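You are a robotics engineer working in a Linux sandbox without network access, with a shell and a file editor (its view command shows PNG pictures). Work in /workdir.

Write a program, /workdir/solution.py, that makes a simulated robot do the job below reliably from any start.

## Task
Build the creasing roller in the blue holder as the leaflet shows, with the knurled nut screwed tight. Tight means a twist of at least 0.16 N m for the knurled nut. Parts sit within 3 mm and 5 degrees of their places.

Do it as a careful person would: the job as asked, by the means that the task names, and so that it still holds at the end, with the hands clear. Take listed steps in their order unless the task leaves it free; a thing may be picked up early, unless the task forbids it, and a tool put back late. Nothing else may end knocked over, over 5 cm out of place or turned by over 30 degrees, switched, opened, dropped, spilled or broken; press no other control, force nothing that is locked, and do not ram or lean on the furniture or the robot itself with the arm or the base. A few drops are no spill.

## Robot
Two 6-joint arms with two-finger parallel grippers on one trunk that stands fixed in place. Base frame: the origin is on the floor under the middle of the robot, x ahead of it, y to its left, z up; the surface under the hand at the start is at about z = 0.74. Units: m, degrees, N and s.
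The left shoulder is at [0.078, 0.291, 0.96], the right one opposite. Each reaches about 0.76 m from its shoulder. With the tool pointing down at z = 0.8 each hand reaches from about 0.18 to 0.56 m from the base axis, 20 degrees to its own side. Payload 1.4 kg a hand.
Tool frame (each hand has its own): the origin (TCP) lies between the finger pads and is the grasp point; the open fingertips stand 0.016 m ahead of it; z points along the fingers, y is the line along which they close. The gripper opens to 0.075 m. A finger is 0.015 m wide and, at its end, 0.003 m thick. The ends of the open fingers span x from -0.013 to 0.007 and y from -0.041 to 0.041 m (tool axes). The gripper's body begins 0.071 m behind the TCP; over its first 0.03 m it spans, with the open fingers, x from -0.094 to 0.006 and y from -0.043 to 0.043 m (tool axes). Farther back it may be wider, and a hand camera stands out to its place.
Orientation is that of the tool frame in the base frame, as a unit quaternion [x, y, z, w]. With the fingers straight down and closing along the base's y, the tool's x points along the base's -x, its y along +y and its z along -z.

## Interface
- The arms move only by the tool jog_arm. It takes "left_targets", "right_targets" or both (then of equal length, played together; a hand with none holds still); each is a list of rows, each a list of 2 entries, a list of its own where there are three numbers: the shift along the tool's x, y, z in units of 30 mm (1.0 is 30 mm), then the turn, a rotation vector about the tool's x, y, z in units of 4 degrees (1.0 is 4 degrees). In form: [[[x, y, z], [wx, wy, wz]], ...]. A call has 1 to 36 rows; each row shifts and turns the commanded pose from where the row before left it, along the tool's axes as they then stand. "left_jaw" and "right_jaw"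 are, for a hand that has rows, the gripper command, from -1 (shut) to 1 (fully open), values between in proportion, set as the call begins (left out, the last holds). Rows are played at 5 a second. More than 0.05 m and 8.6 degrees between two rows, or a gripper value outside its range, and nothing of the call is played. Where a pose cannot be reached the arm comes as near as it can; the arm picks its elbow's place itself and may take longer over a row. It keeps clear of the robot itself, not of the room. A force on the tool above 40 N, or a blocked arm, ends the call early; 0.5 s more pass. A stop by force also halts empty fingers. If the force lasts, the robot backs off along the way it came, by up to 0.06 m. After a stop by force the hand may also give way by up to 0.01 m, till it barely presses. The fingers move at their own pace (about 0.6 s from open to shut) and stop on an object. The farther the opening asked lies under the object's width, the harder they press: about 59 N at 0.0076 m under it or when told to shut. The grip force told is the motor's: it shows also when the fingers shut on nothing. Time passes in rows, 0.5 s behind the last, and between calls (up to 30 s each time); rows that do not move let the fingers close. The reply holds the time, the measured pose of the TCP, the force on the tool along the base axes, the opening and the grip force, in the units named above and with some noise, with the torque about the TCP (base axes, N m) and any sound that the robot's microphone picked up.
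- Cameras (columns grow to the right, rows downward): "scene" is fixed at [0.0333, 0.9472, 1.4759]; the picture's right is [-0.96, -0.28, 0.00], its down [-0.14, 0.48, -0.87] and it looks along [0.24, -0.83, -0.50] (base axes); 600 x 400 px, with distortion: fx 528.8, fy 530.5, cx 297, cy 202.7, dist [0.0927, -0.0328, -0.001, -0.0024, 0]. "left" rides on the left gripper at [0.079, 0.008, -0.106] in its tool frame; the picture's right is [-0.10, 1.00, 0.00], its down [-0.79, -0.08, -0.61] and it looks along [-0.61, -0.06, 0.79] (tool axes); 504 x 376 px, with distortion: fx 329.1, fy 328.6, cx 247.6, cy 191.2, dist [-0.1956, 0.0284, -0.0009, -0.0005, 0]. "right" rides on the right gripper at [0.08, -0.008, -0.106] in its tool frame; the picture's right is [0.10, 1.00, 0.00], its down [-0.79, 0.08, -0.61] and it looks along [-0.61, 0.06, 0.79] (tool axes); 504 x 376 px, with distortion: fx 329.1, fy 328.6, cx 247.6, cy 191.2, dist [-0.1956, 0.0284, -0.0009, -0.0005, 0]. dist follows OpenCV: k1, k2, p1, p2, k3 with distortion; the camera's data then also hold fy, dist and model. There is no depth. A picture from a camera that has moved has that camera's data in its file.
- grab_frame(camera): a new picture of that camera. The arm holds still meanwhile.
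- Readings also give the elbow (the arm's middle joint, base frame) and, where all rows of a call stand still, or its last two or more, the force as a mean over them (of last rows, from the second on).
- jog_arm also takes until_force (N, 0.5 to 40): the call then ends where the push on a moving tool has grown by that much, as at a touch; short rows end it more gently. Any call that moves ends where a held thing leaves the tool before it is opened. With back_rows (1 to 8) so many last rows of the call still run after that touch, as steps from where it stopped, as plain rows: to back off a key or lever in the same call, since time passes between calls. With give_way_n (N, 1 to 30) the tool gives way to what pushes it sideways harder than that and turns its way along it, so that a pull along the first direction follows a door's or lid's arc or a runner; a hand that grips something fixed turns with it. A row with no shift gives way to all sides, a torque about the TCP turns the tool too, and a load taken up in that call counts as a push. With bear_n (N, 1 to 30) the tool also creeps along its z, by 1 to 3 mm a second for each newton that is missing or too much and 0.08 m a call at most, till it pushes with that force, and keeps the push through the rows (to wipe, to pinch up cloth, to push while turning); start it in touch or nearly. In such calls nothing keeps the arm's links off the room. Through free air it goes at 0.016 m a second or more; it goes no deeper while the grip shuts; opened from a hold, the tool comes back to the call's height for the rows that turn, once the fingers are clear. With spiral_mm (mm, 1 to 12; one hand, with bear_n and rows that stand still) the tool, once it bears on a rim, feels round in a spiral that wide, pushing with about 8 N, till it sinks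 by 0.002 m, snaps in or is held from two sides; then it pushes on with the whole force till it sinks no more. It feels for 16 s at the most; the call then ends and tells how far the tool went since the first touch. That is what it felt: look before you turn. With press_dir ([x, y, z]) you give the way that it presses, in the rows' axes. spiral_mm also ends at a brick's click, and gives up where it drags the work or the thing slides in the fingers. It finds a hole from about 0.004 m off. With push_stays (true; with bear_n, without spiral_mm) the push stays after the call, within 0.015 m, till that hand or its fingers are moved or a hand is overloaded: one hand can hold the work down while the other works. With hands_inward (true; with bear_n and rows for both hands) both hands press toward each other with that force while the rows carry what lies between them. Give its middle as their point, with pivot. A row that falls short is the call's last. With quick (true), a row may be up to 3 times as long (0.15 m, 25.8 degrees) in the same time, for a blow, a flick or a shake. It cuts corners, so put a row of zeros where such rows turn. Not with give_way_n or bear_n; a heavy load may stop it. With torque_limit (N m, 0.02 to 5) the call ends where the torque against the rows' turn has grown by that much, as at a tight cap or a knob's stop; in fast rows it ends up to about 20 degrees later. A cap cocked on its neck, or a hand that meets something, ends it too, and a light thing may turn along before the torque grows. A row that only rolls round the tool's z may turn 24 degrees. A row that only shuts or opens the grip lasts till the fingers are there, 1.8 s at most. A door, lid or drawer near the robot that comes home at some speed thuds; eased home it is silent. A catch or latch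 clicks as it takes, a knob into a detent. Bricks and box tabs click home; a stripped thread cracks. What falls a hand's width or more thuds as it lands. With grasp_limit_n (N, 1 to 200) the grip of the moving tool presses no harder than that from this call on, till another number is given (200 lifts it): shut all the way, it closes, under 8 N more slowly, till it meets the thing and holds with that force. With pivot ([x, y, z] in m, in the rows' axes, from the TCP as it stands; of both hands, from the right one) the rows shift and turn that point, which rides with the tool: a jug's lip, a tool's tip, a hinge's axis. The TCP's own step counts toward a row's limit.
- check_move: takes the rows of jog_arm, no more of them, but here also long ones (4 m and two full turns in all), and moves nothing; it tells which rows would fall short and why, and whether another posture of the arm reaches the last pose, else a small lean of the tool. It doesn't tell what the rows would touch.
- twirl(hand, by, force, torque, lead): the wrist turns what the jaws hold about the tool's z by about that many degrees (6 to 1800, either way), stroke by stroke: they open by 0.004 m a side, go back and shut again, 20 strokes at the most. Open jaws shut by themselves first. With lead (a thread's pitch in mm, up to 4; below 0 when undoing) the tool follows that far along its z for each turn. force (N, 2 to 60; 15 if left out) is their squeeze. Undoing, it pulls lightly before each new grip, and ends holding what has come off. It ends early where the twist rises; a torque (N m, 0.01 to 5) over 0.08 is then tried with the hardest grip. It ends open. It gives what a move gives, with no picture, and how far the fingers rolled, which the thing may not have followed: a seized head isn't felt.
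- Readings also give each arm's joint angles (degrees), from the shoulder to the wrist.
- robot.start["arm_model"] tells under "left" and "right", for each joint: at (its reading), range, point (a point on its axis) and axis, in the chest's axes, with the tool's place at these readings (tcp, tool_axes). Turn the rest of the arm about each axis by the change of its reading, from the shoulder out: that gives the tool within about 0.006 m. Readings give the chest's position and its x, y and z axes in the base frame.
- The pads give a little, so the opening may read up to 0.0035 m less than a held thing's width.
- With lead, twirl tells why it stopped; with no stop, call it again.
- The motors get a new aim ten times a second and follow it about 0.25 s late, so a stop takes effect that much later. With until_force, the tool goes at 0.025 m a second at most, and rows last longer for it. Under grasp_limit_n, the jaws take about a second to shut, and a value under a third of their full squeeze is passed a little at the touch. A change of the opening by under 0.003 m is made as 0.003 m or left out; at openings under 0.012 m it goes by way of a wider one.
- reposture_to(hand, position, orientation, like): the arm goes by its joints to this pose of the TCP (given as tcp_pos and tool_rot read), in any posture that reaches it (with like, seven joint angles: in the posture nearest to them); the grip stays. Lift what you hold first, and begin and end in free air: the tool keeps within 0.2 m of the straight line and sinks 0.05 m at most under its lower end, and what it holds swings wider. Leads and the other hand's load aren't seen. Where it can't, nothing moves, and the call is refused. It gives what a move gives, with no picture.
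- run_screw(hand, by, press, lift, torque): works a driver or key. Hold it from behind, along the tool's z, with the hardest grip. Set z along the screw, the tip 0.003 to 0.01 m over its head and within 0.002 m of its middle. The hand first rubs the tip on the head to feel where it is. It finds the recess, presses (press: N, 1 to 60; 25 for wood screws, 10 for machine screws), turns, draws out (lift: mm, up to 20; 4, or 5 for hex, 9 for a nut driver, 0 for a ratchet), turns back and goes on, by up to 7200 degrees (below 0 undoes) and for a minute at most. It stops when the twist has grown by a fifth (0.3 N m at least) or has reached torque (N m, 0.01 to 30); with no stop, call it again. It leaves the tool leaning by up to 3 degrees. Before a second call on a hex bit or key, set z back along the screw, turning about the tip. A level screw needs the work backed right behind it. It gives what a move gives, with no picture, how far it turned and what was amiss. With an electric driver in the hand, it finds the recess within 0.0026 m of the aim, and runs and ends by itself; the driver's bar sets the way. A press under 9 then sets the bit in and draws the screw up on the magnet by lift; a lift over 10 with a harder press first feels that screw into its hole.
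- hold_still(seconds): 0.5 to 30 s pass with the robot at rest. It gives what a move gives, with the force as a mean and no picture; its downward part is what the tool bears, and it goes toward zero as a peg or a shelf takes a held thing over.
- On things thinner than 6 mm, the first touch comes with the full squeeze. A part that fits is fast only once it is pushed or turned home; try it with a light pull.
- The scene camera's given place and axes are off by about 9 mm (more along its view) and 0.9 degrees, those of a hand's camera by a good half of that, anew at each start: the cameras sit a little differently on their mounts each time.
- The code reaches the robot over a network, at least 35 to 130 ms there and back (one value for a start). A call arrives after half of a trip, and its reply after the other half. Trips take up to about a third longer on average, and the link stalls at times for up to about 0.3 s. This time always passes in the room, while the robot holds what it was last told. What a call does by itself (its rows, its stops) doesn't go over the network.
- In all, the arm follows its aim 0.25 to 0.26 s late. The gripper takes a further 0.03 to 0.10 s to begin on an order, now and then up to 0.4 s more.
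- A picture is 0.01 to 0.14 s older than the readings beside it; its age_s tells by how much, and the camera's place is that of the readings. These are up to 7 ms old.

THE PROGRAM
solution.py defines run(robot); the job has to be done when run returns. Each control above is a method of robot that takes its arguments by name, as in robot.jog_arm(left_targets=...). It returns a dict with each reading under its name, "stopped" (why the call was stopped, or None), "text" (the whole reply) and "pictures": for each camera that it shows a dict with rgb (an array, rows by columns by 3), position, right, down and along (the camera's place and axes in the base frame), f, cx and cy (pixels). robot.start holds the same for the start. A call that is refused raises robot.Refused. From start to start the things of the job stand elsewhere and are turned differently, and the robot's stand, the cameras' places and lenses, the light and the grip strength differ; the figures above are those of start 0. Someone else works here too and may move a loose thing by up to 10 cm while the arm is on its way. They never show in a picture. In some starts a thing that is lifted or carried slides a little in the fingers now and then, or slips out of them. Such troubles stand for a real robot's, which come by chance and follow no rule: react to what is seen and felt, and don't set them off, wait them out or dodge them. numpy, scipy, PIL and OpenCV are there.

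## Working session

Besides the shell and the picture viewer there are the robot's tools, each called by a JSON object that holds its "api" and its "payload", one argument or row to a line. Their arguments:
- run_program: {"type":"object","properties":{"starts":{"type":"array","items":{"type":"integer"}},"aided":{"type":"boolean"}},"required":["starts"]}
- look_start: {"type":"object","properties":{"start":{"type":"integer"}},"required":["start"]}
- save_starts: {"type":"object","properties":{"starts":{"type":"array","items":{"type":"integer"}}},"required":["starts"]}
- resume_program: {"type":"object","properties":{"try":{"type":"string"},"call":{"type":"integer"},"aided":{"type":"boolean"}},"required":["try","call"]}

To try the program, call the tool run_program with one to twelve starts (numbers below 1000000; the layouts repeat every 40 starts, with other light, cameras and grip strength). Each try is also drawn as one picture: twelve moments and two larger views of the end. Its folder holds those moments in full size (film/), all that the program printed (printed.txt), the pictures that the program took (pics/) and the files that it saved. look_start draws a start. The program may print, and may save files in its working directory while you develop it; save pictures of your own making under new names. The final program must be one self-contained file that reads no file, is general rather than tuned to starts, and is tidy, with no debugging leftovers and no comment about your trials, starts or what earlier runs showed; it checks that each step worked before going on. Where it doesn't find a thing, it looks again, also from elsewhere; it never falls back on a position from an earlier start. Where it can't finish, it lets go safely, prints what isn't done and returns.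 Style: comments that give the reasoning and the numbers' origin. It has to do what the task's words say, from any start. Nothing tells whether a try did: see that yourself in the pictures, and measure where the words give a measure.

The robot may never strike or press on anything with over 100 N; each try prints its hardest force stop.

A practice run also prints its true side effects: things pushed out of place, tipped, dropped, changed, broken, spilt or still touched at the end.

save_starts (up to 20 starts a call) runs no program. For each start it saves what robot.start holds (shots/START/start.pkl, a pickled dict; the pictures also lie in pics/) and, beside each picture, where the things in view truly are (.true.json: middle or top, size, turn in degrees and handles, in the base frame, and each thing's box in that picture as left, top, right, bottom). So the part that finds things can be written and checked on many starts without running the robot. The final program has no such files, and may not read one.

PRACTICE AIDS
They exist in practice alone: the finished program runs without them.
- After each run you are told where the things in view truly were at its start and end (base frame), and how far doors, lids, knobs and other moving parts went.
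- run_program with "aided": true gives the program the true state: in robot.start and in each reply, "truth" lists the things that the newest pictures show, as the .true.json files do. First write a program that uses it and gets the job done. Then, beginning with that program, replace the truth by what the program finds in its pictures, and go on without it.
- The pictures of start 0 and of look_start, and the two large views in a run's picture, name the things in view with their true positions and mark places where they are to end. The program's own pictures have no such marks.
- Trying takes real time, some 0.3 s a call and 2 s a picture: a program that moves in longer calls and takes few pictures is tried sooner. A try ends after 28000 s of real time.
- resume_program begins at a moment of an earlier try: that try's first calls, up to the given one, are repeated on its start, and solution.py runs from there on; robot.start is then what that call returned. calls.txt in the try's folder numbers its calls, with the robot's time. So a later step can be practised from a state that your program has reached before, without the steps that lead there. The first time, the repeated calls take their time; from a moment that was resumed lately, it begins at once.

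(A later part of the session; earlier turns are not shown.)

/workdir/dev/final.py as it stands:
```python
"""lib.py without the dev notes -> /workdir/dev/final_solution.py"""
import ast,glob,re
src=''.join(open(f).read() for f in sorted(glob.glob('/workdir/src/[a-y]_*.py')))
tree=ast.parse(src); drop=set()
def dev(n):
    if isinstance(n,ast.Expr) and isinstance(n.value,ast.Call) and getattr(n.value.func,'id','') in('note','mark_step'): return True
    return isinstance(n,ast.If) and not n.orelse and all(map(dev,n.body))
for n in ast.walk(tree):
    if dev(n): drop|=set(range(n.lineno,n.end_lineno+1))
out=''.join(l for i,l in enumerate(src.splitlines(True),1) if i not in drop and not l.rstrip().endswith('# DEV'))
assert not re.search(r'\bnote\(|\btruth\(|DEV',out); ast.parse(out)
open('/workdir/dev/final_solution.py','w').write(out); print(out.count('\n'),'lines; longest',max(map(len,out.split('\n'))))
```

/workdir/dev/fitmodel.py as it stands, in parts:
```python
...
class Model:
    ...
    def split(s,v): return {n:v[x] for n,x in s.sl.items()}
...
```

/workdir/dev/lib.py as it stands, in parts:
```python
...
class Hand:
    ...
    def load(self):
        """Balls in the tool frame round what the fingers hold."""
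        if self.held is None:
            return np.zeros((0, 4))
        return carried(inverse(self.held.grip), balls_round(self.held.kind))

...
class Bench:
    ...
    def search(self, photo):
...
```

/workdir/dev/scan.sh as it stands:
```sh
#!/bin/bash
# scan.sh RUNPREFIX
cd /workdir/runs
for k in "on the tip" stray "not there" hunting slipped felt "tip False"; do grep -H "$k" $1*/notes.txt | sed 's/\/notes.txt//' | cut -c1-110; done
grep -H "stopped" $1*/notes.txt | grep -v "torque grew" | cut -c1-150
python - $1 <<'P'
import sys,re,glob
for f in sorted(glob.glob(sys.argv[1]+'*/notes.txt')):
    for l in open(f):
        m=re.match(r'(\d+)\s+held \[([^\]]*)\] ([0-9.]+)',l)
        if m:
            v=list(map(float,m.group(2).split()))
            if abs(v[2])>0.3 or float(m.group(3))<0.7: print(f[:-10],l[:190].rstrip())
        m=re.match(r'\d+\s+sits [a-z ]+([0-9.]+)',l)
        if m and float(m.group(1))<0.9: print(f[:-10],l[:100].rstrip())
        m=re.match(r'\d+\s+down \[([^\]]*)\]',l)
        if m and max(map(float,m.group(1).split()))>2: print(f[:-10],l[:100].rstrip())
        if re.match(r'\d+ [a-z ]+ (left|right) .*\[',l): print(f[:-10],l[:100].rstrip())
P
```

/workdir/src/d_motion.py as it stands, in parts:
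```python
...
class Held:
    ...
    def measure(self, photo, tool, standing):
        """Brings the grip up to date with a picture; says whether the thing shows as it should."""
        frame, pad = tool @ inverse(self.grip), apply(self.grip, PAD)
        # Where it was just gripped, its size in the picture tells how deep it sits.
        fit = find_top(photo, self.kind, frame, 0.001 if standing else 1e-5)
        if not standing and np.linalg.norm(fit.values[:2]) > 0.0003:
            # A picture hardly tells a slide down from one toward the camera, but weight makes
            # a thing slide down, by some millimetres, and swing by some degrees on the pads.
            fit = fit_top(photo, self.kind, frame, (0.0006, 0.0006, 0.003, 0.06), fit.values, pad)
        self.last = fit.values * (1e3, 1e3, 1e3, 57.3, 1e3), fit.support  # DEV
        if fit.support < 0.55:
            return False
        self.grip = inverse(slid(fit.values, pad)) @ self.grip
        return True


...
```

```bash
cd /workdir; bash dev/scan.sh 033; grep -H "second sight" runs/033*/notes.txt | cut -c1-170; grep -H twists runs/033*/notes.txt | cut -c1-200
```

```text
033_start229:335   on the tip
033_start229:345   on the tip
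033_start230:330   on the tip
033_start231:360   on the tip
033_start231:371   on the tip
033_start232:382   on the tip
033_start236:354   on the tip
033_start257:348   on the tip
033_start234:48   stray holder
033_start257:45   stray spindle block
033_start226:163   not there creasing wheel [0.46 0.07 0.  ]
033_start228:155   not there creasing wheel [ 0.33 -0.1   0.  ]
033_start231:305   not there knurled nut [ 0.35 -0.05  0.  ]
033_start234:102   not there short spacer [ 0.59 -0.02  0.  ]
033_start235:112   not there short spacer [ 0.43 -0.2   0.  ]
033_start236:110   not there short spacer [ 0.58 -0.18  0.  ]
033_start228:231   hunting creasing wheel left
033_start228:235   hunting creasing wheel right
033_start228:239   hunting creasing wheel right
033_start228:242   hunting creasing wheel left
033_start231:305   hunting knurled nut right
033_start231:322   hunting knurled nut left
033_start232:75   hunting feed wheel left
033_start232:79   hunting feed wheel right
033_start232:95   hunting feed wheel left
033_start232:99   hunting feed wheel right
033_start232:276   hunting creasing wheel right
033_start234:102   hunting short spacer right
033_start235:112   hunting short spacer right
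033_start235:115   hunting short spacer left
033_start236:111   hunting short spacer left
033_start228:150 the creasing wheel slipped out of the fingers
033_start231:320 the knurled nut slipped out of the fingers
033_start232:274 the creasing wheel slipped out of the fingers
033_start228/notes.txt:150   stopped: stopped in row 5 (right hand): the held thing left the tool; the commanded pose is now the measured one
033_start231/notes.txt:320   stopped: stopped in row 6 (right hand): the held thing left the tool; the commanded pose is now the measured one
033_start232/notes.txt:274   stopped: stopped in row 6 (right hand): the held thing left the tool; the commanded pose is now the measured one
033_start226 46   held [ 0.6  -0.63 -0.5  -0.   -0.02] 0.925 at [418.55 199.76 747.16] []
033_start226 176   held [-0.21 -0.18  0.33 -0.    0.01] 0.95 at [ 309.85 -137.6   740.1 ] []
033_start226 346   held [-0.18 -0.03 -1.23 -1.4   0.01] 0.8125 at [365.68  21.87 924.07] []
033_start227 80   held [-0.32 -0.17 -2.37  0.37  0.  ] 0.8 at [415.22  31.74 924.3 ] []
033_start227 227 creasing wheel left 3.0 -20 [ 0.27 -0.01  0.74]
033_start227 238   held [-0.77 -0.7   1.19 -0.    0.01] 0.85 at [204.78 223.65 741.43] []
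033_start228 41   held [ 0.65 -0.03 -0.49 -0.   -0.01] 0.875 at [533.74  97.66 747.11] []
033_start228 300   held [ 0.6  -0.03 -2.53 -1.19  0.01] 0.875 at [472.4  -16.64 920.95] []
033_start228 334   held [-1.01  0.5   0.42  0.   -0.02] 0.875 at [ 477.34 -131.53  740.2 ] []
033_start229 48   held [ 0.05 -0.05  0.    0.    0.01] 0.675 at [358.74 179.87 788.31] []
033_start229 84   held [-0.59 -0.42  0.38 -0.   -0.02] 0.825 at [377.6  289.2  740.45] []
033_start229 165   held [-0.93  0.11  0.42  0.   -0.02] 0.9625 at [ 499.83 -137.07  740.8 ] []
033_start229 284   held [-0.46 -0.97  0.36 -0.   -0.01] 0.9125 at [272.99 -43.78 740.4 ] []
033_start229 320   held [-0.89  0.8   0.8  -0.   -0.  ] 0.8625 at [ 231.01 -207.24  740.38] []
033_start229 324   held [-0.22  0.04  0.   -0.   -0.05] 0.6375 at [366.37  21.49 927.33] []
033_start229 330   held [ 0.04 -0.    0.   -0.   -0.05] 0.625 at [387.89  -3.45 906.35] []
033_start229 340   held [-0.    0.01  0.   -0.   -0.04] 0.625 at [387.69  -2.97 906.68] []
033_start229 353   held [-0.01 -0.01  0.   -0.   -0.05] 0.6 at [388.07  -2.76 909.13] []
033_start230 82   held [ 0.02 -0.67  0.4   0.    0.03] 0.7875 at [257.14 124.97 740.44] []
033_start230 274   held [ 1.01  0.39 -0.41  0.   -0.02] 0.9125 at [534.32 124.32 739.63] []
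033_start231 42   held [ 0.7  -0.6  -0.57 -0.   -0.02] 0.85 at [367.23 185.41 747.16] []
033_start231 117   held [-0.59 -0.55  0.31 -0.   -0.01] 0.8875 at [ 407.68 -174.84  740.45] []
033_start231 157   held [-0.43  0.08  0.34 -0.   -0.01] 0.9625 at [386.15  90.62 740.5 ] []
033_start231 161   held [ 0.61  0.06 -1.58 -2.71 -0.  ] 0.9625 at [410.52  35.31 926.99] []
033_start231 235   held [-0.32 -0.38 -0.36  0.   -0.02] 0.9875 at [ 570.48 -226.53  739.59] []
033_start231 276   held [-0.15 -0.32 -1.08 -0.    0.  ] 0.925 at [ 514.96 -324.53  739.11] []
033_start231 319   held [-0.26  0.63  0.41 -0.   -0.01] 0.85 at [327.79  31.7  740.31] []
033_start231 337   held [-0.38  0.15  0.45 -0.   -0.02] 0.8875 at [323.69  27.84 740.51] []
033_start232 41   held [ 0.73 -0.13 -0.56 -0.   -0.02] 0.9 at [406.97 201.8  747.14] []
033_start232 115   held [-0.23 -0.38 -0.53 -0.    0.02] 0.8375 at [223.95 198.25 739.36] []
033_start232 155   held [-0.17 -0.   -0.38 -0.   -0.01] 0.9 at [303.36 -39.31 739.65] []
033_start232 159   held [ 0.35  0.06 -0.32 -3.61 -0.02] 0.8 at [409.64  23.47 926.08] []
033_start232 273   held [-0.82 -0.5   0.92 -0.    0.  ] 0.9875 at [ 544.22 -265.61  740.9 ] []
033_start232 289   held [-1.32 -0.27  1.13 -0.    0.01] 1.0 at [ 537.78 -266.26  741.13] []
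033_start232 332   held [ 0.28 -0.14 -0.49 -0.    0.01] 0.9375 at [ 238.39 -111.98  739.26] []
033_start232 366   held [-0.63  1.01  0.98 -0.    0.01] 0.825 at [319.49  81.72 740.79] []
033_start233 41   held [ 0.53 -0.21 -0.47 -0.   -0.01] 0.875 at [443.27 204.39 747.13] []
033_start233 153   held [ 0.55  1.11 -0.59  0.    0.01] 0.975 at [ 459.73 -229.2   739.4 ] []
033_start233 235   held [-0.08 -0.35  0.4  -0.   -0.  ] 0.95 at [303.54  81.46 740.33] []
033_start234 42   held [-0.28 -0.07  0.   -0.    0.01] 0.625 at [382.53 183.41 784.47] []
033_start234 70   held [0.25 0.6  0.46 0.   0.  ] 0.825 at [284.04  82.59 740.54] []
033_start234 115   held [ 0.22  0.54 -0.4  -0.   -0.  ] 0.875 at [557.61 -58.48 739.86] []
033_start235 39   held [ 0.39  0.18 -0.38 -0.   -0.01] 0.8 at [419.8  104.61 747.09] []
033_start235 130   held [-0.87  0.22 -0.32 -0.   -0.02] 0.9375 at [ 492.63 -142.63  739.93] []
033_start235 167   held [-0.68 -0.82  0.59 -0.    0.  ] 0.9875 at [346.55 -68.72 740.54] []
033_start235 243   held [ 0.19 -0.05 -0.32 -0.    0.02] 0.9625 at [ 624.94 -351.31  739.75] []
033_start235 279   held [ 0.32 -0.28 -0.39 -0.    0.  ] 0.925 at [ 510.92 -186.75  739.63] []
033_start235 316   held [-0.49 -0.35 -0.36  0.    0.02] 0.925 at [ 597.68 -118.67  739.68] []
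033_start236 41   held [ 0.74  0.22 -0.52 -0.   -0.01] 0.8 at [458.54  29.98 747.17] []
033_start236 193 long spacer right 2.55 35 [0.31 0.   0.74]
033_start236 228   held [ 0.74  0.6  -0.37 -0.   -0.01] 0.925 at [311.59   4.93 739.49] []
033_start236 267   held [-0.24 -0.26 -0.36  0.   -0.02] 0.9875 at [ 480.61 -233.22  739.9 ] []
033_start236 335   held [-0.64  0.47  0.67 -0.   -0.02] 0.9 at [516.47 -59.89 740.4 ] []
033_start257 41   held [ 0.59 -0.07 -0.48 -0.   -0.01] 0.825 at [574.89 199.76 747.16] []
033_start257 80   held [-0.29  0.6  -0.36  0.   -0.01] 0.9125 at [452.55 354.65 739.64] []
033_start257 212   held [ 0.37 -0.37 -0.46 -0.   -0.01] 0.9125 at [331.34 200.03 739.29] []
033_start257 254   held [ 0.19  1.17 -0.54  0.   -0.01] 0.9875 at [ 507.18 -130.35  739.65] []
runs/033_start226/notes.txt:163   second sight creasing wheel True 0.3 [ 0.38 -1.11  0.   -0.   -0.05]
runs/033_start228/notes.txt:155   second sight creasing wheel True 0.4625 [ 1.77 -0.66 -0.    0.   -0.08]
runs/033_start231/notes.txt:305   second sight knurled nut True 0.15 [ 2.34  0.14  0.   -0.   -0.01]
runs/033_start234/notes.txt:102   second sight short spacer True 0.5625 [-1.16 -1.91 -0.    0.   -0.03]
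runs/033_start235/notes.txt:112   second sight short spacer True 0.2875 [-1.09  1.51  0.   -0.    0.05]
runs/033_start236/notes.txt:110   second sight short spacer True 0.4 [ 1.03  0.38  0.   -0.    0.05]
runs/033_start236/notes.txt:198   second sight long spacer False 0.9625 [-0.41 -0.47 -0.    0.    0.03]
runs/033_start226/notes.txt:482   twists [0.04, 0.05, 0.21, 0.31, 0.32, 0.31, 0.56]
runs/033_start227/notes.txt:459   twists [0.03, 0.06, 0.26, 0.27, 0.27, 0.32, 0.36, 0.49]
runs/033_start228/notes.txt:469   twists [0.1, 0.19, 0.24, 0.3, 0.3, 0.28, 0.27, 0.52]
runs/033_start229/notes.txt:477   twists [0.21, 0.26, 0.28, 0.3, 0.3, 0.3, 0.48]
runs/033_start230/notes.txt:448   twists [0.02, 0.07, 0.23, 0.3, 0.31, 0.3, 0.38, 0.51]
runs/033_start231/notes.txt:510   twists [0.03, 0.13, 0.13, 0.22, 0.26, 0.3, 0.25, 0.25, 0.31, 0.31, 0.38, 0.51]
runs/033_start232/notes.txt:508   twists [0.0, 0.08, 0.12, 0.2, 0.25, 0.32, 0.29, 0.43]
runs/033_start233/notes.txt:447   twists [0.19, 0.25, 0.23, 0.26, 0.28, 0.32, 0.31, 0.38, 0.34, 0.3, 0.18, 0.32, 0.42, 0.53]
runs/033_start234/notes.txt:422   twists [0.09, 0.26, 0.26, 0.31, 0.3, 0.3, 0.27, 0.5]
runs/033_start235/notes.txt:436   twists [0.17, 0.22, 0.23, 0.24, 0.29, 0.29, 0.31, 0.38, 0.33, 0.19, 0.15, 0.24, 0.33, 0.47]
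runs/033_start236/notes.txt:462   twists [0.22, 0.22, 0.24, 0.26, 0.3, 0.28, 0.33, 0.46]
runs/033_start257/notes.txt:492   twists [0.07, 0.15, 0.15, 0.19, 0.27, 0.28, 0.26, 0.27, 0.32, 0.3, 0.27, 0.6]
```

```bash
cd /workdir; python - <<'E'
import pickle,glob,re,collections
C=collections.Counter()
for f in sorted(glob.glob('runs/033*/log.pkl')):
    L=pickle.load(open(f,'rb'))
    for i,(n,k,rep) in enumerate(L):
        t=rep.get('text','')
        for line in t.split('\n'):
            if re.search('sound|thud|click|crack|heard',line):
                C[re.sub(r'[0-9.]+','#',line)[:140]]+=1
                if 'thud' in line or 'crack' in line: print(f,i,line[:150])
print(C.most_common(10))
E
sed -n '/^3[12][0-9] /,/checkpoint 8/p' runs/033_start229/notes.txt | cut -c1-150 | head -24; grep -A22 "^337 " runs/033_start231/notes.txt | cut -c1-150
```

```text
[]
319   grasp 0.0296
320   held [-0.89  0.8   0.8  -0.   -0.  ] 0.8625 at [ 231.01 -207.24  740.38] []
324   held [-0.22  0.04  0.   -0.   -0.05] 0.6375 at [366.37  21.49 927.33] []
324   tip True [ 0.59 -0.52  0.24] [387.4   -2.53 904.4 ] []
330   held [ 0.04 -0.    0.   -0.   -0.05] 0.625 at [387.89  -3.45 906.35] []
330   aimed [-0.04 -0.32  1.71]
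335   on the tip
340   held [-0.    0.01  0.   -0.   -0.04] 0.625 at [387.69  -2.97 906.68] []
340   aimed [-0.19  0.21  2.04]
345   on the tip
353   held [-0.01 -0.01  0.   -0.   -0.05] 0.6 at [388.07  -2.76 909.13] []
355   aimed [-0.99 -0.8   4.07]
372   down [0.65 0.65] 0.0088
375   sits knurled nut 1.0 1.0 []
375 checkpoint 8 None
337   held [-0.38  0.15  0.45 -0.   -0.02] 0.8875 at [323.69  27.84 740.51] []
341   held [ 0.02 -0.01 -0.   -0.   -0.02] 0.85 at [416.33  28.06 925.74] []
341   tip True [ 0.2  -0.24  0.07] [437.65   2.25 904.4 ] []
348   held [-0.01  0.   -0.   -0.   -0.03] 0.85 at [439.05   1.84 909.16] []
354   aimed [-0.19  0.9   3.16]
360   on the tip
365   held [-0.01  0.01  0.   -0.   -0.02] 0.8 at [437.56   1.68 908.18] []
365   aimed [-0.34 -0.29  3.71]
371   on the tip
375   held [ 0.01 -0.02 -0.   -0.   -0.02] 0.8375 at [436.88   1.   908.87] []
375   aimed [-0.87 -0.98  4.41]
381   down [0.47 0.47] 0.0088
384   sits knurled nut 1.0 1.0 []
384 checkpoint 8 None
384 strokes right 15 116.67388540462801 -39.326114595372
396   stroke 0 -39 [ 0.23 -2.26 -2.24] [0.0, -0.02, 0.02] False []
403   stroke 155 -39 [ 0.4  -1.66 -2.56] [0.02, -0.05, -0.01] False []
411   stroke 311 -39 [ 0.39 -2.04 -0.92] [-0.05, -0.01, 0.03] False []
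419   stroke 467 -39 [-0.04 -1.83 -2.04] [0.03, -0.07, 0.04] False []
424   stroke 623 -39 [ 0.35 -1.37 -0.63] [0.03, 0.08, 0.04] False []
431   stroke 779 -39 [ 0.25 -1.88 -0.98] [-0.04, 0.0, 0.04] False []
438   stroke 934 -39 [ 0.35 -2.65  0.86] [-0.11, 0.01, 0.02] False []
446   stroke 1090 -39 [ 0.09 -2.28  0.48] [-0.05, 0.03, 0.06] False []
```

```bash
cd /workdir; grep -H "slipped out" runs/*/printed.txt | cut -c1-120; python - <<'E'
import pickle,numpy as np
for f,i in (('033_start228',150),('033_start231',320),('033_start232',274)):
    L=pickle.load(open('runs/%s/log.pkl'%f,'rb'))
    for j in (i-2,i,i+1):
        n,k,rep=L[j]
        print(f,j,n,rep.get('clock'),rep.get('right_tcp_pos'),rep.get('right_opening'),rep.get('right_gripper_force'), len(k.get('right_targets',[])))
    print(L[i][2]['text'][:420])
E
```

```text
runs/014_start8/printed.txt:    raise Trouble("the %s slipped out of the fingers" % kind.name)
runs/014_start8/printed.txt:lib.Trouble: the feed wheel slipped out of the fingers
runs/032_start219/printed.txt:Trying again: the creasing wheel slipped out of the fingers.
runs/032_start221/printed.txt:Trying again: the long spacer slipped out of the fingers.
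runs/033_start228/printed.txt:Trying again: the creasing wheel slipped out of the fingers.
runs/033_start231/printed.txt:Trying again: the knurled nut slipped out of the fingers.
runs/033_start232/printed.txt:Trying again: the creasing wheel slipped out of the fingers.
033_start228 148 jog_arm 247.6 [0.4635, -0.2225, 0.7572] 0.0463 49.8 1
033_start228 150 jog_arm 249.7 [0.461, -0.2232, 0.7905] 0.0 34.8 6
033_start228 151 jog_arm 251.0 [0.4608, -0.2232, 0.7904] 0.0749 0.0 1
clock: 249.7
left_tcp_pos: [0.2509, 0.3707, 1.0023]
left_tool_rot: [0.027, 0.999, -0.012, -0.018]
left_wrist_force: [1.2, 0.3, 0.6]
left_ft_torque: [0.01, 0.03, 0.02]
left_opening: 0.0502
left_gripper_force: 0.2
left_joint angles: [-16.7, -3.7, 0.0, 103.5, 82.6, 89.4, -19.8]
left_elbow: [0.0629, 0.301, 1.2231]
right_tcp_pos: [0.461, -0.2232, 0.7905]
right_tool_rot: [-0.111, 0.986, 0.003, 0.122]
right_wrist_force: [0.
033_start231 318 jog_arm 509.2 [0.3196, 0.043, 0.7629] 0.0294 54.7 1
033_start231 320 jog_arm 511.5 [0.3173, 0.0405, 0.7985] 0.0 41.1 7
033_start231 321 jog_arm 512.7 [0.3181, 0.0403, 0.7987] 0.0748 0.1 1
clock: 511.5
left_tcp_pos: [0.2536, 0.373, 0.9974]
left_tool_rot: [0.028, 0.999, -0.011, -0.033]
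left_wrist_force: [0.4, 0.9, -0.5]
left_ft_torque: [-0.03, 0.02, 0.02]
left_opening: 0.05
left_gripper_force: 0.1
left_joint angles: [-16.6, -1.7, 0.0, 103.1, 82.5, 90.0, -19.9]
left_elbow: [0.0718, 0.3031, 1.2239]
right_tcp_pos: [0.3173, 0.0405, 0.7985]
right_tool_rot: [-0.406, 0.9, 0.075, 0.138]
right_wrist_force: [0.3,
033_start232 272 jog_arm 465.9 [0.5464, -0.2653, 0.7567] 0.0467 49.8 1
033_start232 274 jog_arm 468.2 [0.5449, -0.2649, 0.7917] 0.0 39.0 6
033_start232 275 jog_arm 469.4 [0.545, -0.2647, 0.7918] 0.0749 0.2 1
clock: 468.2
left_tcp_pos: [0.2519, 0.3717, 0.9979]
left_tool_rot: [0.001, 1.0, -0.011, -0.027]
left_wrist_force: [0.0, 1.2, -0.6]
left_ft_torque: [0.0, -0.03, 0.03]
left_opening: 0.0637
left_gripper_force: 0.1
left_joint angles: [-17.1, -2.5, 0.0, 103.6, 82.2, 89.6, -17.2]
left_elbow: [0.0679, 0.3021, 1.2241]
right_tcp_pos: [0.5449, -0.2649, 0.7917]
right_tool_rot: [-0.055, 0.994, -0.007, 0.094]
right_wrist_force: [
```

```bash
cd /workdir; sed -i 's/if fit.support < 0.55:/if fit.support < 0.5:/' src/d_motion.py; bash dev/build.sh; python dev/final.py; cat dev/tap.py | head -40
```

```text
1814 lines; longest 104
import pickle, sys, os, traceback
import numpy as np
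np.set_printoptions(precision=2,suppress=True,linewidth=170)
class Tap:
    """Logs all calls so that a run can be replayed offline."""
    def __init__(s,robot): s._r=robot; s.start=robot.start; s.Refused=robot.Refused; s.log=[('start',{},robot.start)]; s.truth=robot.start.get('truth')
    def __getattr__(s,n):
        f=getattr(s._r,n)
        def call(**k):
            r=f(**k); s.log.append((n,k,r))
            if r.get('truth'): s.truth=r['truth']
            return r
        return call
    def save(s): pickle.dump(s.log,open('log.pkl','wb'))
class End(BaseException): pass
class Replay:
    class Refused(Exception): pass
    def __init__(s,run,upto=10**9): s.all=pickle.load(open(f'/workdir/runs/{run}/log.pkl','rb')); s.start=s.all[0][2]; s.log=s.all[:1]; s.upto=min(upto,len(s.all)-1); s.truth=s.start.get('truth')
    def __getattr__(s,n):
        def call(**k):
            i=len(s.log)
            if i>s.upto or s.all[i][0]!=n: raise End(i,n)
            s.log.append(s.all[i]); r=s.all[i][2]
            if r.get('truth'): s.truth=r['truth']
            return r
        return call
    def save(s): pass
class Hybrid(Tap):
    """Answers the first calls from an earlier run's log, then goes on with the real robot."""
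    def __init__(s,robot,run,upto):
        s.old=pickle.load(open(f'/workdir/runs/{run}/log.pkl','rb'))[:upto+1]; s._r=robot; s.Refused=robot.Refused; s.start=s.old[0][2]; s.log=s.old[:1]; s.truth=s.start.get('truth')
    def skip(s): s.log=list(s.old)
    def __getattr__(s,n):
        def call(**k):
            i=len(s.log)
            if i<len(s.old):
                assert s.old[i][0]==n,(i,n); k,r=s.old[i][1:]
            else: r=getattr(s._r,n)(**k)
            s.log.append((n,k,r))
            if r.get('truth'): s.truth=r['truth']
```

{"api": "run_program", "payload": {
  "starts": [237,238,239,240,241,242,243,244,245,246,260,256],
  "aided": true
}}

```text
start 237: the program ran to its end; ended at 757 s after 437 calls; force stops 0; side effects: none; picture: runs/034_start237/film.png
truly, at the start (base frame, m): steel spindle middle [0.479, 0.127, 0.824], turned -99.0 degrees; feed wheel middle [0.594, -0.009, 0.749], turned -83.0 degrees; short spacer middle [0.378, 0.002, 0.748], turned -7.0 degrees; creasing wheel middle [0.384, 0.114, 0.747], turned -69.0 degrees; long spacer middle [0.574, 0.098, 0.756], turned 161.0 degrees; creasing wheel middle [0.266, 0.027, 0.747], turned -155.0 degrees; steel collar middle [0.542, -0.077, 0.746], turned 10.0 degrees; knurled nut middle [0.485, -0.178, 0.747], turned -6.0 degrees; spindle block middle [0.479, 0.127, 0.755], turned -99.0 degrees; gusset envelope right flap middle [0.399, 0.331, 0.741], turned to -0.0 degrees (shut 90.0, open 0.0); gusset envelope right gusset middle [0.399, 0.36, 0.741], turned to -0.0 degrees (shut 90.0, open 0.0); gusset envelope bottom flap middle [0.283, 0.45, 0.741], turned to 0.0 degrees (shut 90.0, open 0.0); gusset envelope bottom gusset middle [0.331, 0.45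, 0.741], turned to 0.0 degrees (shut 90.0, open 0.0); gusset envelope middle [0.399, 0.45, 0.741], turned -90.0 degrees; gusset envelope top gusset middle [0.469, 0.45, 0.741], turned to 0.0 degrees (shut 90.0, open 0.0)
truly, at the end (base frame, m): steel spindle middle [0.437, -0.05, 0.828], turned -93.0 degrees; feed wheel middle [0.437, -0.05, 0.789], turned -91.0 degrees; short spacer middle [0.437, -0.05, 0.806], turned -83.0 degrees; creasing wheel middle [0.436, -0.05, 0.821], turned -61.0 degrees; long spacer middle [0.437, -0.05, 0.844], turned 136.0 degrees; creasing wheel middle [0.436, -0.05, 0.867], turned 177.0 degrees; steel collar middle [0.437, -0.05, 0.88], turned 15.0 degrees; knurled nut middle [0.437, -0.05, 0.894], turned 9.0 degrees; gusset envelope right gusset middle [0.399, 0.36, 0.741], turned to -0.0 degrees (shut 90.0, open 0.0); gusset envelope right flap middle [0.399, 0.331, 0.741], turned to -0.0 degrees (shut 90.0, open 0.0); gusset envelope middle [0.399, 0.45, 0.741], turned -90.0 degrees; gusset envelope top gusset middle [0.469, 0.45, 0.741], turned to 0.0 degrees (shut 90.0, open 0.0); gusset envelope top flap middle [0.505, 0.45, 0.741], turned to 0.0 degrees (shut 90.0, open 0.0); gusset envelope tab middle [0.542, 0.45, 0.741], turned to 0.0 degrees (shut 90.0, open 0.0); spindle block middle [0.475, 0.128, 0.755], turned -99.0 degrees
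truly, parts that move: gusset envelope right flap turns from 90 (shut) to 0 (open) degrees: -0 at the start, -0 to -0 on the way, -0 at the end; gusset envelope right gusset turns from 90 (shut) to 0 (open) degrees: -0 at the start, -0 to -0 on the way, -0 at the end; gusset envelope bottom flap turns from 90 (shut) to 0 (open) degrees: 0 at the start, 0 to 0 on the way, 0 at the end; gusset envelope bottom gusset turns from 90 (shut) to 0 (open) degrees: 0 at the start, 0 to 0 on the way, 0 at the end; gusset envelope top gusset turns from 90 (shut) to 0 (open) degrees: 0 at the start, 0 to 0 on the way, 0 at the end; gusset envelope top flap turns from 90 (shut) to 0 (open) degrees: 0 at the start, 0 to 0 on the way, 0 at the end; gusset envelope tab turns from 90 (shut) to 0 (open) degrees: 0 at the start, 0 to 0 on the way, 0 at the end; gusset envelope left gusset turns from 90 (shut) to 0 (open) degrees: -0 at the start, -0 to -0 on the way, -0 at the end
The creasing roller is built and its nut is tight.

start 238: the program ran to its end; ended at 929 s after 541 calls; force stops 0; side effects: none; picture: runs/034_start238/film.png
truly, at the start (base frame, m): steel spindle middle [0.441, 0.186, 0.824], turned -82.0 degrees; feed wheel middle [0.444, 0.28, 0.749], turned -116.0 degrees; short spacer middle [0.541, 0.151, 0.748], turned 172.0 degrees; creasing wheel middle [0.523, -0.069, 0.747], turned 16.0 degrees; long spacer middle [0.373, 0.265, 0.756], turned 33.0 degrees; creasing wheel middle [0.398, 0.006, 0.747], turned 59.0 degrees; steel collar middle [0.615, -0.018, 0.746], turned -70.0 degrees; knurled nut middle [0.519, 0.218, 0.747], turned -34.0 degrees; spindle block middle [0.441, 0.186, 0.755], turned -82.0 degrees; gusset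 envelope right flap middle [0.449, 0.431, 0.741], turned to -0.0 degrees (shut 90.0, open 0.0); gusset envelope right gusset middle [0.449, 0.46, 0.741], turned to -0.0 degrees (shut 90.0, open 0.0); gusset envelope bottom flap middle [0.333, 0.55, 0.741], turned to 0.0 degrees (shut 90.0, open 0.0); gusset envelope bottom gusset middle [0.381, 0.55, 0.741], turned to 0.0 degrees (shut 90.0, open 0.0); gusset envelope middle [0.449, 0.55, 0.741], turned -90.0 degrees
truly, at the end (base frame, m): steel spindle middle [0.487, 0.05, 0.828], turned -93.0 degrees; feed wheel middle [0.487, 0.05, 0.789], turned 159.0 degrees; short spacer middle [0.487, 0.05, 0.806], turned 157.0 degrees; creasing wheel middle [0.487, 0.05, 0.821], turned 23.0 degrees; long spacer middle [0.487, 0.05, 0.844], turned 8.0 degrees; creasing wheel middle [0.487, 0.05, 0.867], turned 99.0 degrees; steel collar middle [0.486, 0.05, 0.88], turned -33.0 degrees; knurled nut middle [0.487, 0.05, 0.894], turned -57.0 degrees; spindle block middle [0.438, 0.187, 0.755], turned -82.0 degrees
truly, parts that move: gusset envelope right flap turns from 90 (shut) to 0 (open) degrees: -0 at the start, -0 to -0 on the way, -0 at the end; gusset envelope right gusset turns from 90 (shut) to 0 (open) degrees: -0 at the start, -0 to -0 on the way, -0 at the end; gusset envelope bottom flap turns from 90 (shut) to 0 (open) degrees: 0 at the start, 0 to 0 on the way, 0 at the end; gusset envelope bottom gusset turns from 90 (shut) to 0 (open) degrees: 0 at the start, 0 to 0 on the way, 0 at the end; gusset envelope top gusset turns from 90 (shut) to 0 (open) degrees: 0 at the start, 0 to 0 on the way, 0 at the end; gusset envelope top flap turns from 90 (shut) to 0 (open) degrees: 0 at the start, 0 to 0 on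 the way, 0 at the end; gusset envelope left gusset turns from 90 (shut) to 0 (open) degrees: -0 at the start, -0 to -0 on the way, -0 at the end; gusset envelope left flap turns from 90 (shut) to 0 (open) degrees: -0 at the start, -0 to -0 on the way, -0 at the end
The creasing roller is built and its nut is tight.

start 239: the program ran to its end; ended at 788 s after 452 calls; force stops 0; side effects: none; picture: runs/034_start239/film.png
truly, at the start (base frame, m): steel spindle middle [0.511, 0.19, 0.824], turned -90.0 degrees; feed wheel middle [0.368, 0.18, 0.749], turned -151.0 degrees; short spacer middle [0.505, 0.085, 0.748], turned 154.0 degrees; creasing wheel middle [0.589, -0.204, 0.747], turned 68.0 degrees; long spacer middle [0.33, -0.038, 0.756], turned -140.0 degrees; creasing wheel middle [0.457, -0.108, 0.747], turned -12.0 degrees; steel collar middle [0.36, 0.091, 0.746], turned -60.0 degrees; knurled nut middle [0.569, -0.001, 0.747], turned 67.0 degrees; spindle block middle [0.511, 0.19, 0.755], turned -90.0 degrees; gusset envelope right flap middle [0.399, 0.381, 0.741], turned to -0.0 degrees (shut 90.0, open 0.0); gusset envelope right gusset middle [0.399, 0.41, 0.741], turned to -0.0 degrees (shut 90.0, open 0.0); gusset envelope bottom gusset middle [0.331, 0.5, 0.741], turned to 0.0 degrees (shut 90.0, open 0.0); gusset envelope middle [0.399, 0.5, 0.741], turned -90.0 degrees; gusset envelope bottom flap middle [0.283, 0.5, 0.741], turned to 0.0 degrees (shut 90.0, open 0.0); gusset envelope top gusset middle [0.469, 0.5, 0.741], turned to 0.0 degrees (shut 90.0, open 0.0); gusset envelope top flap middle [0.505, 0.5, 0.741], turned to 0.0 degrees (shut 90.0, open 0.0)
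truly, at the end (base frame, m): steel spindle middle [0.437, 0.0, 0.828], turned -93.0 degrees; feed wheel middle [0.437, 0.0, 0.789], turned -176.0 degrees; short spacer middle [0.437, 0.0, 0.806], turned 138.0 degrees; creasing wheel middle [0.438, 0.0, 0.821], turned 90.0 degrees; long spacer middle [0.438, 0.0, 0.844], turned -150.0 degrees; creasing wheel middle [0.438, 0.0, 0.867], turned -35.0 degrees; steel collar middle [0.438, 0.0, 0.88], turned -95.0 degrees; knurled nut middle [0.437, 0.0, 0.894], turned 75.0 degrees; gusset envelope right flap middle [0.399, 0.381, 0.741], turned to -0.0 degrees (shut 90.0, open 0.0); gusset envelope right gusset middle [0.399, 0.41, 0.741], turned to -0.0 degrees (shut 90.0, open 0.0); gusset envelope middle [0.399, 0.5, 0.741], turned -90.0 degrees; gusset envelope top gusset middle [0.469, 0.5, 0.741], turned to 0.0 degrees (shut 90.0, open 0.0); gusset envelope top flap middle [0.505, 0.5, 0.741], turned to 0.0 degrees (shut 90.0, open 0.0); spindle block middle [0.506, 0.19, 0.755], turned -90.0 degrees; gusset envelope tab middle [0.542, 0.5, 0.741], turned to 0.0 degrees (shut 90.0, open 0.0)
truly, parts that move: gusset envelope right flap turns from 90 (shut) to 0 (open) degrees: -0 at the start, -0 to -0 on the way, -0 at the end; gusset envelope right gusset turns from 90 (shut) to 0 (open) degrees: -0 at the start, -0 to -0 on the way, -0 at the end; gusset envelope bottom gusset turns from 90 (shut) to 0 (open) degrees: 0 at the start, 0 to 0 on the way, 0 at the end; gusset envelope bottom flap turns from 90 (shut) to 0 (open) degrees: 0 at the start, 0 to 0 on the way, 0 at the end; gusset envelope top gusset turns from 90 (shut) to 0 (open) degrees: 0 at the start, 0 to 0 on the way, 0 at the end; gusset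 envelope top flap turns from 90 (shut) to 0 (open) degrees: 0 at the start, 0 to 0 on the way, 0 at the end; gusset envelope tab turns from 90 (shut) to 0 (open) degrees: 0 at the start, 0 to 0 on the way, 0 at the end; gusset envelope left gusset turns from 90 (shut) to 0 (open) degrees: -0 at the start, -0 to -0 on the way, -0 at the end
The creasing roller is built and its nut is tight.

start 240: the program ran to its end; ended at 779 s after 454 calls; force stops 0; side effects: none; picture: runs/034_start240/film.png
truly, at the start (base frame, m): steel spindle middle [0.365, 0.178, 0.824], turned -103.0 degrees; feed wheel middle [0.446, -0.068, 0.749], turned -84.0 degrees; short spacer middle [0.515, -0.024, 0.748], turned -60.0 degrees; creasing wheel middle [0.454, 0.062, 0.747], turned 110.0 degrees; long spacer middle [0.244, 0.026, 0.756], turned -7.0 degrees; creasing wheel middle [0.317, -0.152, 0.747], turned 25.0 degrees; steel collar middle [0.368, -0.247, 0.746], turned -170.0 degrees; knurled nut middle [0.547, 0.125, 0.747], turned -5.0 degrees; spindle block middle [0.365, 0.178, 0.755], turned -103.0 degrees; gusset envelope right flap middle [0.349, 0.381, 0.741], turned to -0.0 degrees (shut 90.0, open 0.0); gusset envelope right gusset middle [0.349, 0.41, 0.741], turned to -0.0 degrees (shut 90.0, open 0.0); leaflet middle [0.709, -0.033, 0.873], turned -90.0 degrees; gusset envelope bottom gusset middle [0.281, 0.5, 0.741], turned to 0.0 degrees (shut 90.0, open 0.0); gusset envelope middle [0.349, 0.5, 0.741], turned -90.0 degrees; gusset envelope bottom flap middle [0.233, 0.5, 0.741], turned to 0.0 degrees (shut 90.0, open 0.0); gusset envelope top gusset middle [0.419, 0.5, 0.741], turned to 0.0 degrees (shut 90.0, open 0.0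)
truly, at the end (base frame, m): steel spindle middle [0.387, 0.0, 0.828], turned -93.0 degrees; feed wheel middle [0.387, 0.0, 0.789], turned -46.0 degrees; short spacer middle [0.387, 0.0, 0.806], turned -52.0 degrees; creasing wheel middle [0.387, 0.0, 0.821], turned 80.0 degrees; long spacer middle [0.387, 0.0, 0.844], turned 3.0 degrees; creasing wheel middle [0.387, 0.001, 0.867], turned 34.0 degrees; steel collar middle [0.387, 0.0, 0.88], turned -140.0 degrees; knurled nut middle [0.387, 0.0, 0.894], turned -32.0 degrees; gusset envelope right flap middle [0.349, 0.381, 0.741], turned to -0.0 degrees (shut 90.0, open 0.0); gusset envelope right gusset middle [0.349, 0.41, 0.741], turned to -0.0 degrees (shut 90.0, open 0.0); gusset envelope middle [0.349, 0.5, 0.741], turned -90.0 degrees; gusset envelope top gusset middle [0.419, 0.5, 0.741], turned to 0.0 degrees (shut 90.0, open 0.0); spindle block middle [0.363, 0.178, 0.755], turned -103.0 degrees; gusset envelope left gusset middle [0.349, 0.59, 0.741], turned to -0.0 degrees (shut 90.0, open 0.0); gusset envelope top flap middle [0.454, 0.5, 0.741], turned to 0.0 degrees (shut 90.0, open 0.0); gusset envelope tab middle [0.492, 0.5, 0.741], turned to 0.0 degrees (shut 90.0, open 0.0)
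truly, parts that move: gusset envelope right flap turns from 90 (shut) to 0 (open) degrees: -0 at the start, -0 to -0 on the way, -0 at the end; gusset envelope right gusset turns from 90 (shut) to 0 (open) degrees: -0 at the start, -0 to -0 on the way, -0 at the end; gusset envelope bottom gusset turns from 90 (shut) to 0 (open) degrees: 0 at the start, 0 to 0 on the way, 0 at the end; gusset envelope bottom flap turns from 90 (shut) to 0 (open) degrees: 0 at the start, 0 to 0 on the way, 0 at the end; gusset envelope top gusset turns from 90 (shut) to 0 (open) degrees: 0 at the start, 0 to 0 on the way, 0 at the end; gusset envelope top flap turns from 90 (shut) to 0 (open) degrees: 0 at the start, 0 to 0 on the way, 0 at the end; gusset envelope tab turns from 90 (shut) to 0 (open) degrees: 0 at the start, 0 to 0 on the way, 0 at the end; gusset envelope left gusset turns from 90 (shut) to 0 (open) degrees: -0 at the start, -0 to -0 on the way, -0 at the end
The creasing roller is built and its nut is tight.

start 241: the program ran to its end; ended at 707 s after 388 calls; force stops 0; side effects: none; picture: runs/034_start241/film.png
truly, at the start (base frame, m): steel spindle middle [0.402, 0.168, 0.824], turned -86.0 degrees; feed wheel middle [0.506, 0.25, 0.749], turned 68.0 degrees; short spacer middle [0.546, -0.07, 0.748], turned -156.0 degrees; creasing wheel middle [0.416, -0.106, 0.747], turned -75.0 degrees; long spacer middle [0.536, 0.094, 0.756], turned 58.0 degrees; creasing wheel middle [0.645, -0.024, 0.747], turned -140.0 degrees; steel collar middle [0.456, 0.082, 0.746], turned -6.0 degrees; knurled nut middle [0.401, 0.09, 0.747], turned -148.0 degrees; spindle block middle [0.402, 0.168, 0.755], turned -86.0 degrees; gusset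 envelope right flap middle [0.449, 0.381, 0.741], turned to -0.0 degrees (shut 90.0, open 0.0); gusset envelope right gusset middle [0.449, 0.41, 0.741], turned to -0.0 degrees (shut 90.0, open 0.0); gusset envelope bottom flap middle [0.333, 0.5, 0.741], turned to 0.0 degrees (shut 90.0, open 0.0); gusset envelope bottom gusset middle [0.381, 0.5, 0.741], turned to 0.0 degrees (shut 90.0, open 0.0)
truly, at the end (base frame, m): steel spindle middle [0.487, 0.0, 0.828], turned -90.0 degrees; feed wheel middle [0.487, 0.0, 0.789], turned 40.0 degrees; short spacer middle [0.487, 0.0, 0.806], turned -161.0 degrees; creasing wheel middle [0.487, -0.001, 0.821], turned -61.0 degrees; long spacer middle [0.487, 0.0, 0.844], turned 48.0 degrees; creasing wheel middle [0.487, 0.0, 0.867], turned -136.0 degrees; steel collar middle [0.456, 0.082, 0.746], turned -6.0 degrees; knurled nut middle [0.401, 0.09, 0.747], turned -148.0 degrees; gusset envelope bottom flap middle [0.333, 0.5, 0.741], turned to 0.0 degrees (shut 90.0, open 0.0); gusset envelope bottom gusset middle [0.381, 0.5, 0.741], turned to 0.0 degrees (shut 90.0, open 0.0); gusset envelope right flap middle [0.449, 0.381, 0.741], turned to -0.0 degrees (shut 90.0, open 0.0); gusset envelope right gusset middle [0.449, 0.41, 0.741], turned to -0.0 degrees (shut 90.0, open 0.0); gusset envelope middle [0.449, 0.5, 0.741], turned -90.0 degrees; spindle block middle [0.398, 0.169, 0.755], turned -86.0 degrees; gusset envelope top gusset middle [0.519, 0.5, 0.741], turned to 0.0 degrees (shut 90.0, open 0.0); gusset envelope top flap middle [0.555, 0.5, 0.741], turned to 0.0 degrees (shut 90.0, open 0.0)
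truly, parts that move: gusset envelope right flap turns from 90 (shut) to 0 (open) degrees: -0 at the start, -0 to -0 on the way, -0 at the end; gusset envelope right gusset turns from 90 (shut) to 0 (open) degrees: -0 at the start, -0 to -0 on the way, -0 at the end; gusset envelope bottom flap turns from 90 (shut) to 0 (open) degrees: 0 at the start, 0 to 0 on the way, 0 at the end; gusset envelope bottom gusset turns from 90 (shut) to 0 (open) degrees: 0 at the start, 0 to 0 on the way, 0 at the end; gusset envelope top gusset turns from 90 (shut) to 0 (open) degrees: 0 at the start, 0 to 0 on the way, 0 at the end; gusset envelope top flap turns from 90 (shut) to 0 (open) degrees: 0 at the start, 0 to 0 on the way, 0 at the end; gusset envelope tab turns from 90 (shut) to 0 (open) degrees: 0 at the start, 0 to 0 on the way, 0 at the end; gusset envelope left gusset turns from 90 (shut) to 0 (open) degrees: -0 at the start, -0 to -0 on the way, -0 at the end
Trying again: the creasing wheel slipped out of the fingers.
Could not put the creasing wheel on: the creasing wheel has not gone down to its place.
Not done: put the creasing wheel on; put the steel collar on; put the knurled nut on; screw the nut tight; take the hands away.

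start 242: the program ran to its end; ended at 510 s after 340 calls; force stops 0; side effects: none; picture: runs/034_start242/film.png
truly, at the start (base frame, m): steel spindle middle [0.478, 0.198, 0.824], turned -96.0 degrees; feed wheel middle [0.583, 0.308, 0.749], turned 139.0 degrees; short spacer middle [0.52, 0.014, 0.748], turned 72.0 degrees; creasing wheel middle [0.587, 0.036, 0.747], turned 38.0 degrees; long spacer middle [0.364, 0.291, 0.756], turned -38.0 degrees; creasing wheel middle [0.392, 0.112, 0.747], turned -31.0 degrees; steel collar middle [0.514, -0.092, 0.746], turned 49.0 degrees; knurled nut middle [0.582, 0.169, 0.747], turned -149.0 degrees; spindle block middle [0.478, 0.198, 0.755], turned -96.0 degrees; gusset envelope right flap middle [0.449, 0.481, 0.741], turned to -0.0 degrees (shut 90.0, open 0.0); gusset envelope right gusset middle [0.449, 0.51, 0.741], turned to -0.0 degrees (shut 90.0, open 0.0)
truly, at the end (base frame, m): steel spindle middle [0.487, 0.1, 0.828], turned -90.0 degrees; feed wheel middle [0.486, 0.099, 0.789], turned 112.0 degrees; short spacer middle [0.486, 0.1, 0.806], turned 82.0 degrees; creasing wheel middle [0.487, 0.099, 0.821], turned 10.0 degrees; long spacer middle [0.487, 0.1, 0.844], turned -63.0 degrees; creasing wheel middle [0.487, 0.099, 0.867], turned -41.0 degrees; steel collar middle [0.487, 0.099, 0.88], turned 65.0 degrees; knurled nut middle [0.487, 0.1, 0.903], turned -160.0 degrees; spindle block middle [0.475, 0.199, 0.755], turned -96.0 degrees
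truly, parts that move: gusset envelope right flap turns from 90 (shut) to 0 (open) degrees: -0 at the start, -0 to -0 on the way, -0 at the end; gusset envelope right gusset turns from 90 (shut) to 0 (open) degrees: -0 at the start, -0 to -0 on the way, -0 at the end; gusset envelope top flap turns from 90 (shut) to 0 (open) degrees: 0 at the start, 0 to 0 on the way, 0 at the end; gusset envelope top gusset turns from 90 (shut) to 0 (open) degrees: 0 at the start, 0 to 0 on the way, 0 at the end; gusset envelope bottom flap turns from 90 (shut) to 0 (open) degrees: 0 at the start, 0 to 0 on the way, 0 at the end; gusset envelope bottom gusset turns from 90 (shut) to 0 (open) degrees: 0 at the start, 0 to 0 on the way, 0 at the end; gusset envelope left gusset turns from 90 (shut) to 0 (open) degrees: -0 at the start, -0 to -0 on the way, -0 at the end; gusset envelope tab turns from 90 (shut) to 0 (open) degrees: 0 at the start, 0 to 0 on the way, 0 at the end
Could not screw the nut tight: a place is out of the left hand's reach.
Not done: screw the nut tight; take the hands away.

start 243: the program ran to its end; ended at 743 s after 442 calls; force stops 0; side effects: none; picture: runs/034_start243/film.png
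truly, at the start (base frame, m): steel spindle middle [0.403, 0.152, 0.824], turned -75.0 degrees; feed wheel middle [0.39, -0.225, 0.749], turned 51.0 degrees; short spacer middle [0.371, 0.038, 0.748], turned -106.0 degrees; creasing wheel middle [0.447, 0.029, 0.747], turned -32.0 degrees; long spacer middle [0.278, 0.082, 0.756], turned 52.0 degrees; creasing wheel middle [0.244, -0.053, 0.747], turned 65.0 degrees; steel collar middle [0.306, 0.027, 0.746], turned 120.0 degrees; knurled nut middle [0.439, -0.11, 0.747], turned -75.0 degrees; spindle block middle [0.403, 0.152, 0.755], turned -75.0 degrees; gusset envelope right flap middle [0.349, 0.331, 0.741], turned to -0.0 degrees (shut 90.0, open 0.0); gusset envelope right gusset middle [0.349, 0.36, 0.741], turned to -0.0 degrees (shut 90.0, open 0.0); gusset envelope middle [0.349, 0.45, 0.741], turned -90.0 degrees; gusset envelope bottom gusset middle [0.281, 0.45, 0.741], turned to 0.0 degrees (shut 90.0, open 0.0); gusset envelope bottom flap middle [0.233, 0.45, 0.741], turned to 0.0 degrees (shut 90.0, open 0.0); gusset envelope top gusset middle [0.419, 0.45, 0.741], turned to 0.0 degrees (shut 90.0, open 0.0); gusset envelope top flap middle [0.455, 0.45, 0.741], turned to 0.0 degrees (shut 90.0, open 0.0)
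truly, at the end (base frame, m): steel spindle middle [0.387, -0.05, 0.828], turned -93.0 degrees; feed wheel middle [0.387, -0.05, 0.789], turned 73.0 degrees; short spacer middle [0.387, -0.05, 0.806], turned -132.0 degrees; creasing wheel middle [0.387, -0.05, 0.821], turned -23.0 degrees; long spacer middle [0.387, -0.049, 0.844], turned 25.0 degrees; creasing wheel middle [0.387, -0.05, 0.867], turned 16.0 degrees; steel collar middle [0.387, -0.05, 0.88], turned 101.0 degrees; knurled nut middle [0.387, -0.05, 0.894], turned -38.0 degrees; gusset envelope bottom flap middle [0.233, 0.45, 0.741], turned to 0.0 degrees (shut 90.0, open 0.0); gusset envelope bottom gusset middle [0.281, 0.45, 0.741], turned to 0.0 degrees (shut 90.0, open 0.0); gusset envelope right gusset middle [0.349, 0.36, 0.741], turned to -0.0 degrees (shut 90.0, open 0.0); gusset envelope right flap middle [0.349, 0.331, 0.741], turned to -0.0 degrees (shut 90.0, open 0.0); gusset envelope middle [0.349, 0.45, 0.741], turned -90.0 degrees; gusset envelope top gusset middle [0.419, 0.45, 0.741], turned to 0.0 degrees (shut 90.0, open 0.0); gusset envelope top flap middle [0.455, 0.45, 0.741], turned to 0.0 degrees (shut 90.0, open 0.0); gusset envelope tab middle [0.492, 0.45, 0.741], turned to 0.0 degrees (shut 90.0, open 0.0)
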